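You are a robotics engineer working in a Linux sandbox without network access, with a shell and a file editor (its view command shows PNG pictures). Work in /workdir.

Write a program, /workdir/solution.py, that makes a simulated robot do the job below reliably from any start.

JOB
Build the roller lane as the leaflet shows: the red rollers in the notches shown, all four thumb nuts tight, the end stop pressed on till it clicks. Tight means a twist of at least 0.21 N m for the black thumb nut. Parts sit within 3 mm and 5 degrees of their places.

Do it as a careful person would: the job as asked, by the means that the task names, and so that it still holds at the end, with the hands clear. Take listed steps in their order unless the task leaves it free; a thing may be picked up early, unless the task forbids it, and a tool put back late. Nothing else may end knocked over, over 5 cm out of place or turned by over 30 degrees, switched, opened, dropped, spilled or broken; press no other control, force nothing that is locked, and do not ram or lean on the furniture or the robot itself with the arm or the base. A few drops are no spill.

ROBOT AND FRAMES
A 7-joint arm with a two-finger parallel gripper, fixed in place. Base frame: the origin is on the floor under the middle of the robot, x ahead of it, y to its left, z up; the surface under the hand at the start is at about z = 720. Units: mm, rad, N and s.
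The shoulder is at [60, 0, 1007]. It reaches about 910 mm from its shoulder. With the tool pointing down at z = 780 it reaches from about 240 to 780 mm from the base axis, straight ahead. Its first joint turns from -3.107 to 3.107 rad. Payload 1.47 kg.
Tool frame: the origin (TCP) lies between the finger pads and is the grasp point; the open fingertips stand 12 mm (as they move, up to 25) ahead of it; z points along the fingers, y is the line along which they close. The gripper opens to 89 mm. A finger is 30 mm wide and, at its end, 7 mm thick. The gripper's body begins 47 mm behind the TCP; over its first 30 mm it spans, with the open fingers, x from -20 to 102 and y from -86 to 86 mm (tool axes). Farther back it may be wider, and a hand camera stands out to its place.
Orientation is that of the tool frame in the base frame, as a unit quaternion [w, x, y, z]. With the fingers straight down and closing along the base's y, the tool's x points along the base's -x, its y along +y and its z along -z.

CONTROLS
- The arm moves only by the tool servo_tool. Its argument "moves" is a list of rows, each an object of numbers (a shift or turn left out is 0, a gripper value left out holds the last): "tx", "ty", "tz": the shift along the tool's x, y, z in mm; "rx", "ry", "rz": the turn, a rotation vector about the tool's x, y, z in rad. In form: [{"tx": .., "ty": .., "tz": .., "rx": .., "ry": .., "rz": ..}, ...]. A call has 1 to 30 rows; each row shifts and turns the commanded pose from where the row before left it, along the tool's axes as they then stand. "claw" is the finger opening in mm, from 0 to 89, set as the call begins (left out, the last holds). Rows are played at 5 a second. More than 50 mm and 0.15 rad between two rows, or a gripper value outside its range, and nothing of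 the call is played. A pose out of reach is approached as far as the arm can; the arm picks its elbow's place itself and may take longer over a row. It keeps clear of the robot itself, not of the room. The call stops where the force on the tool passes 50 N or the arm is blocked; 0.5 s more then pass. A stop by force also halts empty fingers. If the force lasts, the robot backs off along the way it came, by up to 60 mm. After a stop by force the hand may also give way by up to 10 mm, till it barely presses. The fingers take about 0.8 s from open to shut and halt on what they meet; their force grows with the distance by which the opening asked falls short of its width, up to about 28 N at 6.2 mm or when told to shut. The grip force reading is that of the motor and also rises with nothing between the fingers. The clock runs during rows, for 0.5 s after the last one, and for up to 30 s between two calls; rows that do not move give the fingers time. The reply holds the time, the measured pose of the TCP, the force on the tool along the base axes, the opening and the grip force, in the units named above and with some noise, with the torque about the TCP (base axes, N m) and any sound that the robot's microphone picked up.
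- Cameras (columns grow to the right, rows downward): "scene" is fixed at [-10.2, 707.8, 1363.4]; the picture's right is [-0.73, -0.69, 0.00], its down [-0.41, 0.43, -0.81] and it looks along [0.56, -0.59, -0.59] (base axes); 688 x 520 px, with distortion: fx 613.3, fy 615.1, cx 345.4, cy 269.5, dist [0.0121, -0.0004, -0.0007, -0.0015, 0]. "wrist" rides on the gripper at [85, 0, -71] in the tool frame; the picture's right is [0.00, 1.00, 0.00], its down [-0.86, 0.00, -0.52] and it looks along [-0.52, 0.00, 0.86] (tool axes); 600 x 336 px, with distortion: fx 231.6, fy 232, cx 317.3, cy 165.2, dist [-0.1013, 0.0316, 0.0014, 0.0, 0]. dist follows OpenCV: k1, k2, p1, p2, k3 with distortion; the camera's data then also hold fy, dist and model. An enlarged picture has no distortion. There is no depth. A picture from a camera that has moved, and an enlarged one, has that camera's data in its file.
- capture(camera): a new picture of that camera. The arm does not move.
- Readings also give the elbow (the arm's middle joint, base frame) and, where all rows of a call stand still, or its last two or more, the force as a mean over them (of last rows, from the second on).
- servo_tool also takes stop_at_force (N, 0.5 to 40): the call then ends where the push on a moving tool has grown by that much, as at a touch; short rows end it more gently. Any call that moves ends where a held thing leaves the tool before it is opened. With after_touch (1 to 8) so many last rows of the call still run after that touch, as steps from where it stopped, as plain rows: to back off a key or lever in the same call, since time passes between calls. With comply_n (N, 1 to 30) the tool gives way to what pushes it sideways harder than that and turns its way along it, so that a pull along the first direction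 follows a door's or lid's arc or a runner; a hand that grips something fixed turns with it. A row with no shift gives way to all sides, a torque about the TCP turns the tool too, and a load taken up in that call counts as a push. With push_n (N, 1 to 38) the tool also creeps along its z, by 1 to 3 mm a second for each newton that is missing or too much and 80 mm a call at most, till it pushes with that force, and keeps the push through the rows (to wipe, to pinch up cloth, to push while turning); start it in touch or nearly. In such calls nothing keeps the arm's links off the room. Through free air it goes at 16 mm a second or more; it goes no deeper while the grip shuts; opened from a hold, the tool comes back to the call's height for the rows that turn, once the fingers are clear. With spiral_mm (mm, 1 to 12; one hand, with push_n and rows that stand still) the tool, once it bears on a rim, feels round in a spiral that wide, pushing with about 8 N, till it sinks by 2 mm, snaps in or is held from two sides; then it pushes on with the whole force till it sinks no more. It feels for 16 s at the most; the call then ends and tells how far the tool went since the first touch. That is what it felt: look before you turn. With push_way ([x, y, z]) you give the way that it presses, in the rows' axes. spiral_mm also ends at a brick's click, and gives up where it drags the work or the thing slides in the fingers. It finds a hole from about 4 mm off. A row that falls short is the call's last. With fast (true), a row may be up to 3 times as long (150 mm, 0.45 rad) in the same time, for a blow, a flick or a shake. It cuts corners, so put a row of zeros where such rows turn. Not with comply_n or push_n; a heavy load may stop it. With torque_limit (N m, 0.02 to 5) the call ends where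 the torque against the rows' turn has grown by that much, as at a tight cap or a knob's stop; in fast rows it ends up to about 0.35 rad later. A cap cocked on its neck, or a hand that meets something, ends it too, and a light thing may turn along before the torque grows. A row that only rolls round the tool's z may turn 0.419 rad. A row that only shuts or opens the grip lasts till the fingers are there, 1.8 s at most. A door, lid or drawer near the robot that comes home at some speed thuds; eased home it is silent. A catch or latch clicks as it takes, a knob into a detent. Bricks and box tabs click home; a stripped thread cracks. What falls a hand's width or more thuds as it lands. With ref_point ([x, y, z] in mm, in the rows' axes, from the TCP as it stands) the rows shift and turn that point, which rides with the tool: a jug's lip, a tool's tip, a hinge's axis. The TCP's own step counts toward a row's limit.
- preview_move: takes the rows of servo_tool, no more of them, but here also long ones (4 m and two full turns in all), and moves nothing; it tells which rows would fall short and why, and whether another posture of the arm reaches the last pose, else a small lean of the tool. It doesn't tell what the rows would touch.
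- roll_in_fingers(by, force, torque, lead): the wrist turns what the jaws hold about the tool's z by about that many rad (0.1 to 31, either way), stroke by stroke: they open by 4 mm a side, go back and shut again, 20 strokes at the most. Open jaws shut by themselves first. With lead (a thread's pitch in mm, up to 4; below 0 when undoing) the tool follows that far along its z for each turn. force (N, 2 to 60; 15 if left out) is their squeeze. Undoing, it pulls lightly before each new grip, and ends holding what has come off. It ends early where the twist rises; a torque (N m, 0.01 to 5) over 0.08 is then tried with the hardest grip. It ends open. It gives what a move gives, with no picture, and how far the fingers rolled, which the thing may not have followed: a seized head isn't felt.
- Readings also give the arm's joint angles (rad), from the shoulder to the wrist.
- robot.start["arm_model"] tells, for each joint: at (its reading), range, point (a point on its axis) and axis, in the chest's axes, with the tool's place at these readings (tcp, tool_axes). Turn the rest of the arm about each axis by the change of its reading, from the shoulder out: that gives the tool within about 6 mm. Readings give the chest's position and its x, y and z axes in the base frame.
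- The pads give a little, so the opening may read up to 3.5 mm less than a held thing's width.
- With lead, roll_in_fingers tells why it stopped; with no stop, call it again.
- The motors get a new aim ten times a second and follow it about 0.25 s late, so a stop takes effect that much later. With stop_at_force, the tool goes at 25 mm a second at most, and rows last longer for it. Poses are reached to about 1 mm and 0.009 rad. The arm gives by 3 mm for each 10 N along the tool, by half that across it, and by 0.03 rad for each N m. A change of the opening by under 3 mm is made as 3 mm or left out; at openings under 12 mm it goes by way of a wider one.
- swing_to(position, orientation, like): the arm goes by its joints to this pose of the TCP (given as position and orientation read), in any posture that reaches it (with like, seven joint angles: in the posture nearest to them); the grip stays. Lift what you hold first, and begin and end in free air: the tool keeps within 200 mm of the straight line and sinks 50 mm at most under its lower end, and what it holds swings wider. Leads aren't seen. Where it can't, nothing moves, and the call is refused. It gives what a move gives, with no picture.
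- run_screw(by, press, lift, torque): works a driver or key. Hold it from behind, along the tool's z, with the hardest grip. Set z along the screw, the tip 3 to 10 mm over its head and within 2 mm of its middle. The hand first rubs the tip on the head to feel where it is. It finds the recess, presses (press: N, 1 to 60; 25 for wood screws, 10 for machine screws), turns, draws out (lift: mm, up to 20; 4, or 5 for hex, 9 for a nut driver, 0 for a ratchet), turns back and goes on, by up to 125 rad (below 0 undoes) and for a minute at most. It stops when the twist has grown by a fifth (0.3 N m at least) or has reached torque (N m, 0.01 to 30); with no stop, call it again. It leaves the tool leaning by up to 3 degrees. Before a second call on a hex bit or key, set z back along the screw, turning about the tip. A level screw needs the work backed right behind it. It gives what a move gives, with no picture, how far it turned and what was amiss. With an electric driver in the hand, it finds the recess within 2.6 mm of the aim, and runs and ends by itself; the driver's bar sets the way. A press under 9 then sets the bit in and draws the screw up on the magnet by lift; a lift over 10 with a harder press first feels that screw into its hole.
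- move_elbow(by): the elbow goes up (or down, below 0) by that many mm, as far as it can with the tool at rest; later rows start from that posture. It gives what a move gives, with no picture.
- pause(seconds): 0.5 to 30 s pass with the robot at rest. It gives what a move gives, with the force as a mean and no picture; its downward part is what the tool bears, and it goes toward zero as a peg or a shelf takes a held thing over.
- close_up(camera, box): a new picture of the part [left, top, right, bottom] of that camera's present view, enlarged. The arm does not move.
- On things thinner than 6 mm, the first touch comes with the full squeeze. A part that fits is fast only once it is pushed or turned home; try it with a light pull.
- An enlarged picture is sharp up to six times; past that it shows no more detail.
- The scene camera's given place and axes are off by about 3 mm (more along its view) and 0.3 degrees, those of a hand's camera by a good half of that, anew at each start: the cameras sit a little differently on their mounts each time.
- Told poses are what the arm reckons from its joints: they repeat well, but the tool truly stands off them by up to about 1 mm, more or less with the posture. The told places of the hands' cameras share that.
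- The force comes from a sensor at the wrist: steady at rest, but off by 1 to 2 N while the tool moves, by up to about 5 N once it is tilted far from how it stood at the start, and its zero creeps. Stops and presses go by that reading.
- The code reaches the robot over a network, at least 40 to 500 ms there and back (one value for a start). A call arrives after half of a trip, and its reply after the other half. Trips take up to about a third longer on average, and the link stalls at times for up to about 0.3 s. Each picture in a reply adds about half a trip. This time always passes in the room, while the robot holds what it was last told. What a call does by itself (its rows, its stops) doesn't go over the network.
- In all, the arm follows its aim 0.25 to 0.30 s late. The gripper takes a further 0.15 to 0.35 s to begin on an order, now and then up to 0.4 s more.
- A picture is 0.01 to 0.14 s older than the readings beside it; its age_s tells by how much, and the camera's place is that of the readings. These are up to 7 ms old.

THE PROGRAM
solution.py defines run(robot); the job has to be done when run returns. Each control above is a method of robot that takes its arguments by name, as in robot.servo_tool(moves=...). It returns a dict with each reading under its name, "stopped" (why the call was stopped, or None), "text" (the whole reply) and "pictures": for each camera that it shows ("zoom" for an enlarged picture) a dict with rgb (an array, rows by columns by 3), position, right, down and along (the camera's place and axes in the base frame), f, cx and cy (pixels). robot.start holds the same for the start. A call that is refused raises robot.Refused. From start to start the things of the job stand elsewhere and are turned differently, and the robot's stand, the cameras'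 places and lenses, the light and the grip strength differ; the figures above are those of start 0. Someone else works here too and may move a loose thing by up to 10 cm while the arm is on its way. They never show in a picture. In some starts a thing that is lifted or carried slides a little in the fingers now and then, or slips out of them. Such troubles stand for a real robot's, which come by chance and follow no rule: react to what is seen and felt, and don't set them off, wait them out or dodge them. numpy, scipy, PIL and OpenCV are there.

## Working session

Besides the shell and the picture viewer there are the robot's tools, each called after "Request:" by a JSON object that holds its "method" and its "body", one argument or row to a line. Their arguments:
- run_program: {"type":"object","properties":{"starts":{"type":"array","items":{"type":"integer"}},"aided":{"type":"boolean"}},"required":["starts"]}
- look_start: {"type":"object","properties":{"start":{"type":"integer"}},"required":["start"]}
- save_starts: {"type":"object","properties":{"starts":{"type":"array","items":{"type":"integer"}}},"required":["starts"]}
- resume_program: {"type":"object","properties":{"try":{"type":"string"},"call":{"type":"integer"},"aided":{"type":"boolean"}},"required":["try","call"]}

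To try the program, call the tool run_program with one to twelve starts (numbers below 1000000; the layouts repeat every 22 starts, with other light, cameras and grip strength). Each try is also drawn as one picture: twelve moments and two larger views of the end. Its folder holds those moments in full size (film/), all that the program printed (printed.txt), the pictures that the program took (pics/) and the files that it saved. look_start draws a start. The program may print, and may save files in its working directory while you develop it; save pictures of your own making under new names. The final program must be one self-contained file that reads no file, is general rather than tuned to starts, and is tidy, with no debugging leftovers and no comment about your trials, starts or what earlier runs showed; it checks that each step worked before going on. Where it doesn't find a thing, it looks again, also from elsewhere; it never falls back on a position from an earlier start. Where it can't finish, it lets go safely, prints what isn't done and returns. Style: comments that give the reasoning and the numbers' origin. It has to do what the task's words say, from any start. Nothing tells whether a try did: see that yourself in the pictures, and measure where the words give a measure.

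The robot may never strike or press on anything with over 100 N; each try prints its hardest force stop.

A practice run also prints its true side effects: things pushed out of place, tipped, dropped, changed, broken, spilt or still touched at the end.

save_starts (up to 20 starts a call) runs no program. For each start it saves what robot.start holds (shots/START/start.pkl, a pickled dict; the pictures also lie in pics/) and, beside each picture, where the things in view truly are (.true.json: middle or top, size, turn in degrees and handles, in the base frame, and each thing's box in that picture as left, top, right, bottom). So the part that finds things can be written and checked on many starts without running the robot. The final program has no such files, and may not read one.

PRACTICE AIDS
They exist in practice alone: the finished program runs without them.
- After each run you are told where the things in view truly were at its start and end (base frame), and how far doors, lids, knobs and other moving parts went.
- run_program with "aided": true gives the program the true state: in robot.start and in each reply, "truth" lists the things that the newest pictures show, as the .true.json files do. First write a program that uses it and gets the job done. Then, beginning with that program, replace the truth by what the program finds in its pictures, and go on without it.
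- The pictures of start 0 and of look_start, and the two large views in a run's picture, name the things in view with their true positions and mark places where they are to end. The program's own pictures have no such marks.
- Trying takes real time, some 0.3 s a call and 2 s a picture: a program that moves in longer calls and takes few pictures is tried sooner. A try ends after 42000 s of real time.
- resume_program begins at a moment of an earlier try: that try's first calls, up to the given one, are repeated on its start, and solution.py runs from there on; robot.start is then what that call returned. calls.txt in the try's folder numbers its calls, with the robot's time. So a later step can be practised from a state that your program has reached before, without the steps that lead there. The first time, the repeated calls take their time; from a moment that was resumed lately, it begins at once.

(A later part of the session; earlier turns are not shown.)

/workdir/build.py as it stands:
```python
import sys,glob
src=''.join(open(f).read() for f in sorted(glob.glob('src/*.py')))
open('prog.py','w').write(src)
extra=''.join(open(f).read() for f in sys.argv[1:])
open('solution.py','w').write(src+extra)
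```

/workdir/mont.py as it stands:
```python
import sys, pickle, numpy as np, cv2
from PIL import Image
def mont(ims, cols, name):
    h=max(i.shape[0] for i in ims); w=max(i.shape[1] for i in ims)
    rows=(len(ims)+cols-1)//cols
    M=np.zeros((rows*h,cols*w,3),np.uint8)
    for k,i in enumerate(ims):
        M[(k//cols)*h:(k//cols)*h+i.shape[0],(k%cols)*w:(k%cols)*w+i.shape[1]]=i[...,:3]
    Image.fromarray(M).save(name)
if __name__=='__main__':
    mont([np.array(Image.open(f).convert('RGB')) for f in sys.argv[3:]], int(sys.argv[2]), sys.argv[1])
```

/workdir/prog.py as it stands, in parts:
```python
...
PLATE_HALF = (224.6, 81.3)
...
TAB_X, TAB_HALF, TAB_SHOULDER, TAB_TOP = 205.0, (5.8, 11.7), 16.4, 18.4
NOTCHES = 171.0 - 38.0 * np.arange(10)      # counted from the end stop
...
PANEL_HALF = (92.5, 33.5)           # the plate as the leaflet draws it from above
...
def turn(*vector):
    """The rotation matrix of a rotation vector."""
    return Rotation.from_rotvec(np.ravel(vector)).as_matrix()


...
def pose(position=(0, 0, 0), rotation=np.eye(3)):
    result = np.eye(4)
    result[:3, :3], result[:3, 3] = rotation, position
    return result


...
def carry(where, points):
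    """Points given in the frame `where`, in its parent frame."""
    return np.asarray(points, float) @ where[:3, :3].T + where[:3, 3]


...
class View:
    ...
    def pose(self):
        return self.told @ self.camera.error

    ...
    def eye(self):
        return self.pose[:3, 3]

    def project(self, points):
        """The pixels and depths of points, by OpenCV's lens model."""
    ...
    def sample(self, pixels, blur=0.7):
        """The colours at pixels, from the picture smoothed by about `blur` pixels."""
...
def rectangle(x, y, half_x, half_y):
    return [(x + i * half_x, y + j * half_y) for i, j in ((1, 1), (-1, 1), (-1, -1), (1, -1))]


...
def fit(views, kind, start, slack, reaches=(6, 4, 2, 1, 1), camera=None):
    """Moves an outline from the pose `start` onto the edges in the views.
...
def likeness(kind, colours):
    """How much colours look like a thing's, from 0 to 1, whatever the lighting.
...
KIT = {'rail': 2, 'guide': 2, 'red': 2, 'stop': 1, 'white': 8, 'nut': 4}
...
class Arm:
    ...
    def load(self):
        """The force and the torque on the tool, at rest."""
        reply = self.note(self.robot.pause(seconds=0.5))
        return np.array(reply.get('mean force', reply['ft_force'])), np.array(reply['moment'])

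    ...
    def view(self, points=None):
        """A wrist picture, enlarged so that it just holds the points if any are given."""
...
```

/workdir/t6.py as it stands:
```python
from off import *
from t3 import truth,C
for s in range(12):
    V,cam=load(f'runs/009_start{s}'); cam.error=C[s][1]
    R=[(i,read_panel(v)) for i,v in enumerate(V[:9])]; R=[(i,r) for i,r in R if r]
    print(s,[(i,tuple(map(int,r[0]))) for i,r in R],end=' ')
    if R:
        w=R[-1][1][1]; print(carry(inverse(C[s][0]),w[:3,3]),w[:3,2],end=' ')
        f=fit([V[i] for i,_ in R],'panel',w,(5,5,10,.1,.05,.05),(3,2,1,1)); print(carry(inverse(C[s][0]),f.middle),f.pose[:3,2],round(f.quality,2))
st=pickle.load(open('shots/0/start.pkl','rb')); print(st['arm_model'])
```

View /workdir/v/a.png

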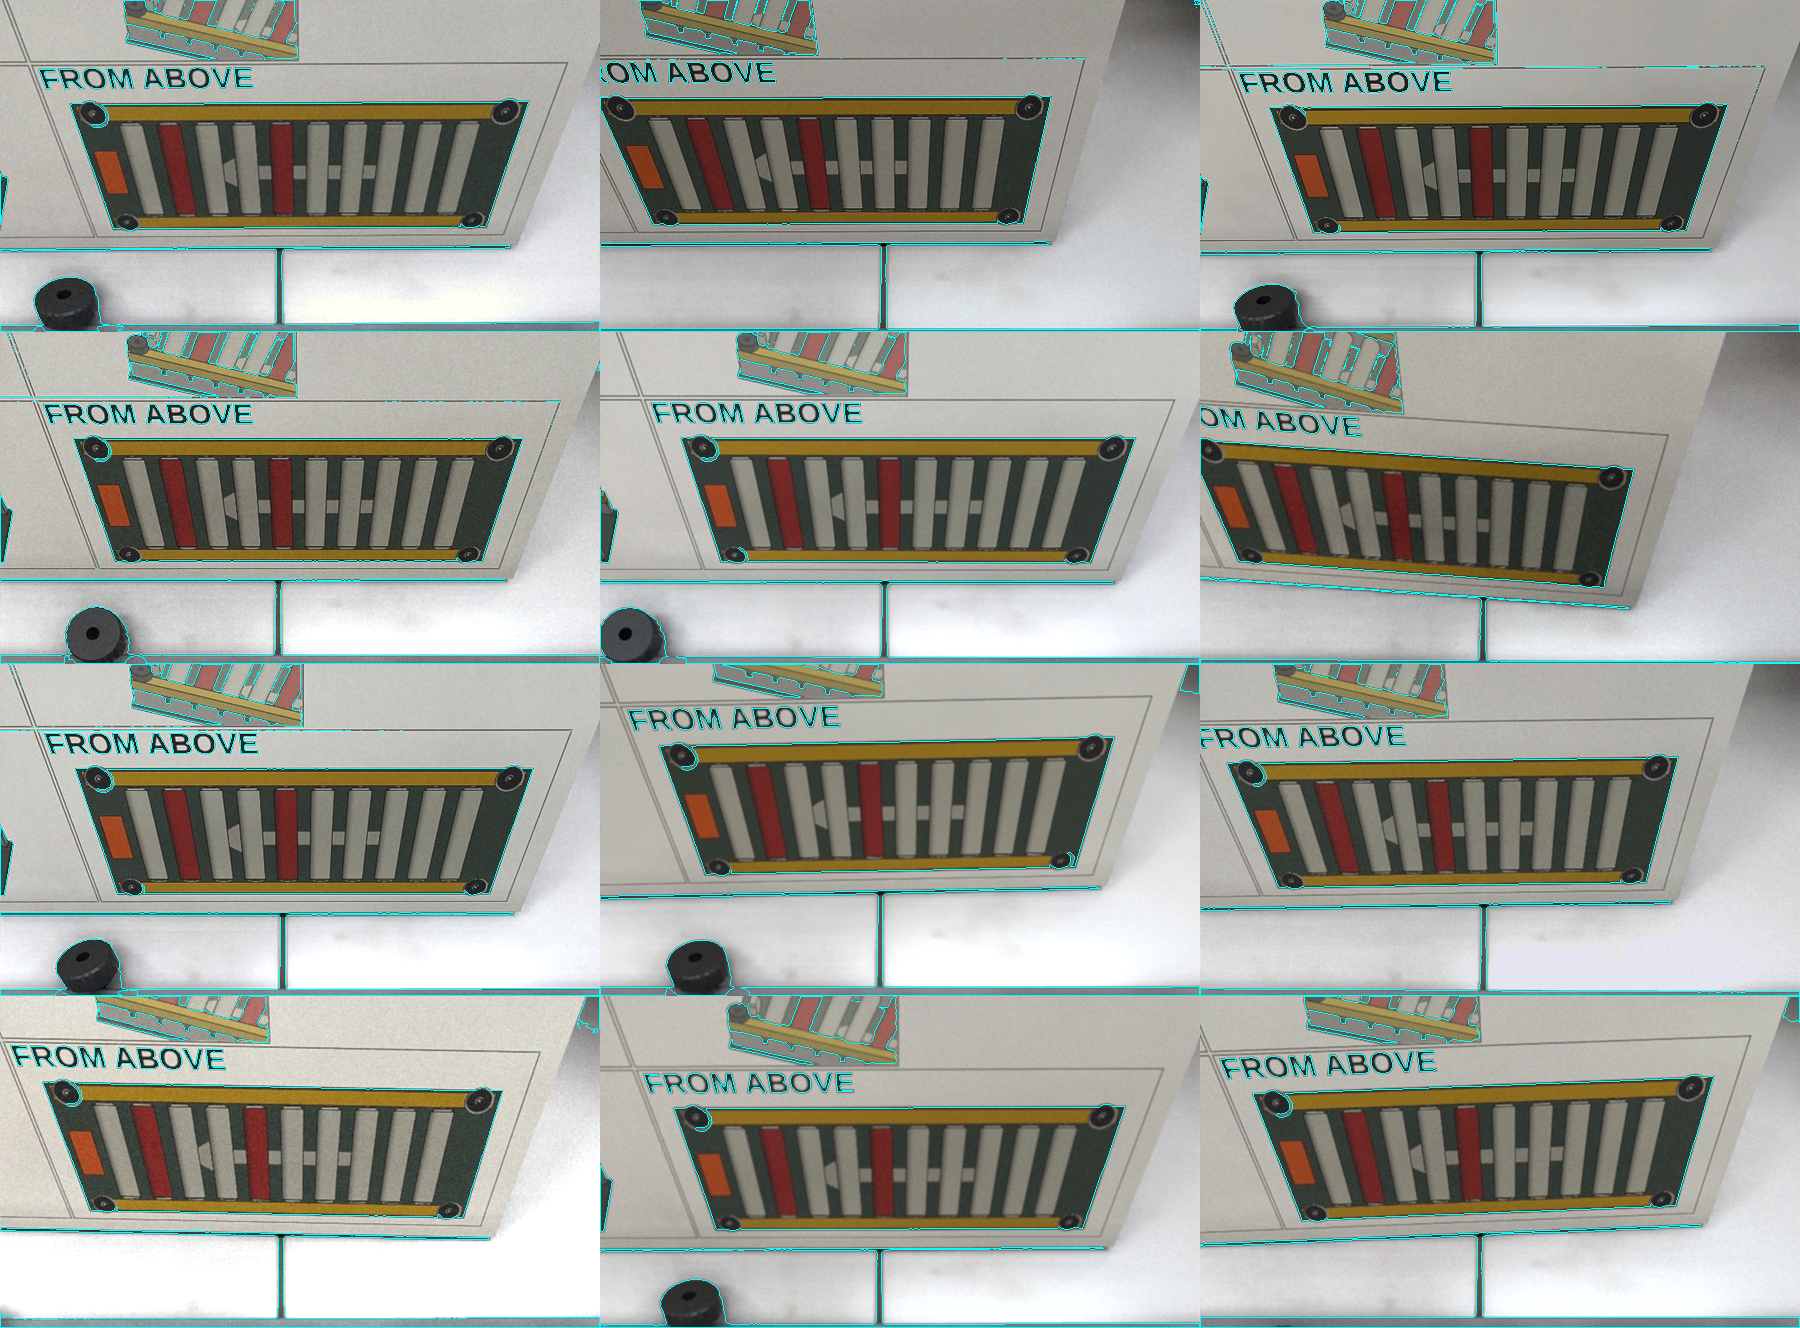

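```bash
cd /workdir && cat > src/35_leaflet.py <<'EOF'


# ---------------------------------------------------------------------------------------------
# The leaflet
# ---------------------------------------------------------------------------------------------
def dark_quadrilaterals(view):
    """The poses that the leaflet's drawing "from above" would have at each dark four-sided patch."""
    shade = cv2.GaussianBlur(view.image.min(axis=2), (0, 0), 0.7)
    paper = ndimage.grey_closing(shade, size=int(view.focal[0] / 8))
    patches = cv2.findContours((shade < 0.62 * paper).astype(np.uint8), cv2.RETR_EXTERNAL,
                               cv2.CHAIN_APPROX_NONE)[0]
    drawn = np.c_[rectangle(0, 0, *PANEL_HALF), np.zeros(4)]
    for patch in sorted(patches, key=cv2.contourArea, reverse=True)[:12]:
        rays = view.rays(patch[:, 0]) @ view.pose[:3, :3]
        hull = cv2.convexHull((rays[:, :2] / rays[:, 2:] * 1000).astype(np.float32))
        corners = cv2.approxPolyDP(hull, 0.03 * cv2.arcLength(hull, True), True)[::-1, 0]
        for first in range(4) if len(corners) == 4 and cv2.contourArea(patch) > 1000 else ():
            _, turned, shift = cv2.solvePnP(drawn, np.roll(corners, first, axis=0) / np.float64(1000),
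                                            np.eye(3), None, flags=cv2.SOLVEPNP_SQPNP)
            yield view.pose @ pose(shift[:, 0], turn(turned))


def read_panel(view):
    """The red rollers' notches and the drawing's pose, or None if the view does not show them.

    The drawing has the lane's own proportions, so the colours are read at the lane's places."""
    for start in dark_quadrilaterals(view):
        panel = fit([view], 'panel', start, (5, 5, 20, 0.2, 0.1, 0.05), (3, 2, 1, 1))

        def colours(xs, ys):
            spots = np.array([[(x, y, 0) for y in ys] for x in xs]) * PANEL_HALF[0] / PLATE_HALF[0]
            return view.sample(view.project(carry(panel.pose, spots))[0]).mean(axis=1)

        rollers, gaps = colours(NOTCHES, (-40, 40)), colours(NOTCHES[1:] + 19, (-40, 40))
        red = likeness('red', rollers) > 0.3
        white = rollers[:, 1] > 1.25 * np.median(gaps[:, 1])
        stop, no_stop = likeness('stop', colours((TAB_X, -TAB_X), (-10, 10)))
        if DEBUG: print(round(panel.quality,2),rollers[:,1],gaps[:,1],likeness('red', rollers),stop,no_stop)
        if panel.quality > 0.6 and red.sum() == KIT['red'] and (red != white).all() and stop > no_stop + 0.3:
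            return tuple(np.nonzero(red)[0]), panel.pose
    return None
DEBUG=False
EOF
python3 build.py; python3 t6.py | head -12; python3 - <<'EOF'
from off import *
import prog
prog.DEBUG=True
for s in (2,4):
    V,cam=load(f'runs/009_start{s}'); read_panel(V[8])
EOF
```

```text
0 [(3, (1, 4)), (7, (1, 4)), (8, (1, 4))] [ 170.64 -152.41   29.15] [-0.86 -0.    0.51] [ 170.56 -152.52   29.23] [-0.86 -0.    0.51] 0.95
1 [(0, (1, 4)), (2, (1, 4)), (3, (1, 4)), (6, (1, 4)), (7, (1, 4))] [ 204.01 -159.53   25.21] [-0.87 -0.01  0.5 ] [ 203.07 -158.5    29.78] [-0.86  0.01  0.51] 0.92
2 [(2, (1, 4)), (3, (1, 4)), (7, (1, 4)), (8, (1, 4))] [ 169.46 -153.11   30.09] [-0.86 -0.    0.51] [ 169.32 -153.15   30.35] [-0.86 -0.01  0.51] 0.95
3 [(0, (1, 4)), (2, (1, 4)), (3, (1, 4)), (6, (1, 4)), (7, (1, 4))] [ 170.04 -153.     29.38] [-0.86 -0.    0.51] [ 170.76 -153.39   30.29] [-0.85  0.01  0.52] 0.9
4 [(2, (1, 4)), (3, (1, 4)), (7, (1, 4)), (8, (1, 4))] [ 169.36 -153.12   28.7 ] [-0.86  0.    0.51] [ 169.14 -152.96   29.15] [-0.86 -0.01  0.51] 0.92
5 [(2, (1, 4)), (3, (1, 4)), (7, (1, 4))] [ 209.11 -152.05   23.52] [-0.84  0.06  0.54] [ 207.3  -150.69   26.41] [-0.85  0.06  0.52] 0.9
6 [(2, (1, 4)), (3, (1, 4)), (7, (1, 4)), (8, (1, 4))] [ 168.6  -152.74   28.99] [-0.86 -0.03  0.5 ] [ 169.33 -152.93   29.78] [-0.86 -0.01  0.52] 0.96
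7 [(0, (1, 4)), (2, (1, 4)), (3, (1, 4)), (6, (1, 4)), (7, (1, 4))] [ 175.06 -163.85   29.15] [-0.86 -0.02  0.51] [ 175.04 -163.81   29.5 ] [-0.86 -0.02  0.51] 0.91
8 [(0, (1, 4)), (3, (1, 4)), (6, (1, 4)), (7, (1, 4))] [ 191.38 -158.64   29.18] [-0.86 -0.02  0.51] [ 191.65 -158.7    29.48] [-0.86 -0.01  0.51] 0.93
9 [(2, (1, 4)), (3, (1, 4)), (7, (1, 4)), (8, (1, 4))] [ 179.99 -159.7    24.61] [-0.84  0.02  0.54] [ 179.45 -159.57   24.87] [-0.85  0.    0.53] 0.91
10 [(0, (1, 4)), (2, (1, 4)), (3, (1, 4)), (6, (1, 4)), (7, (1, 4))] [ 170.13 -152.7    28.76] [-0.86 -0.    0.51] [ 170.95 -152.89   29.08] [-0.86  0.01  0.51] 0.95
11 [(2, (1, 4)), (3, (1, 4)), (7, (1, 4)), (8, (1, 4))] [ 175.75 -157.37   28.77] [-0.86 -0.04  0.52] [ 175.56 -157.08   29.35] [-0.86 -0.04  0.51] 0.93
0.64 [162.92  78.8   44.48  40.97  53.07  94.59  95.33  93.31  80.53  51.32] [ 53.96 100.77  72.87  49.67  72.44  96.08  93.57  92.98  56.66] [0.   0.   0.   0.31 0.   0.   0.   0.   0.   0.  ] 0.0 0.0
0.98 [111.6  112.02 113.65 112.72 112.04  33.55 117.48 120.31  34.69 125.74] [46.13 47.97 46.3  47.7  47.59 48.76 50.   50.8  53.4 ] [0. 0. 0. 0. 0. 1. 0. 0. 1. 0.] 0.0 1.0
0.6 [ 51.57  79.74  93.37  95.32  94.82  52.97  39.96  48.44  72.9  159.87] [ 54.75  92.95  93.53  96.04  72.02  50.22  73.51 112.27  54.31] [0.   0.   0.   0.   0.   0.   0.36 0.   0.   0.  ] 0.0 0.0
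0.98 [125.74  34.69 120.31 117.48  33.55 112.04 112.72 113.65 112.02 111.6 ] [53.4  50.8  50.   48.76 47.59 47.7  46.3  47.97 46.13] [0. 1. 0. 0. 1. 0. 0. 0. 0. 0.] 1.0 0.0
0.62 [184.95  57.6   59.65  65.5  109.42 109.8  109.97  95.52  70.35  89.47] [ 62.23 136.92  76.01  80.47 111.37 109.13 104.14  83.15  73.61] [0. 0. 0. 0. 0. 0. 0. 0. 0. 0.] 0.0 0.0
0.98 [133.96 134.67 134.5  133.51 133.17  39.89 135.27 138.51  40.83 144.26] [57.8  57.44 56.92 56.08 57.29 55.98 58.51 61.55 59.98] [0. 0. 0. 0. 0. 1. 0. 0. 1. 0.] 0.0 1.0
0.62 [ 89.59  70.04  96.65 108.97 110.34 110.63  73.56  54.78  81.79 191.84] [ 70.65  81.28 105.59 108.17 110.83  79.29  81.27 134.36 118.63] [0. 0. 0. 0. 0. 0. 0. 0. 0. 0.] 0.0 0.0
0.98 [144.26  40.83 138.51 135.27  39.89 133.17 133.51 134.5  134.67 133.96] [59.98 61.55 58.51 55.98 57.29 56.08 56.92 57.44 57.8 ] [0. 1. 0. 0. 1. 0. 0. 0. 0. 0.] 1.0 0.0
```

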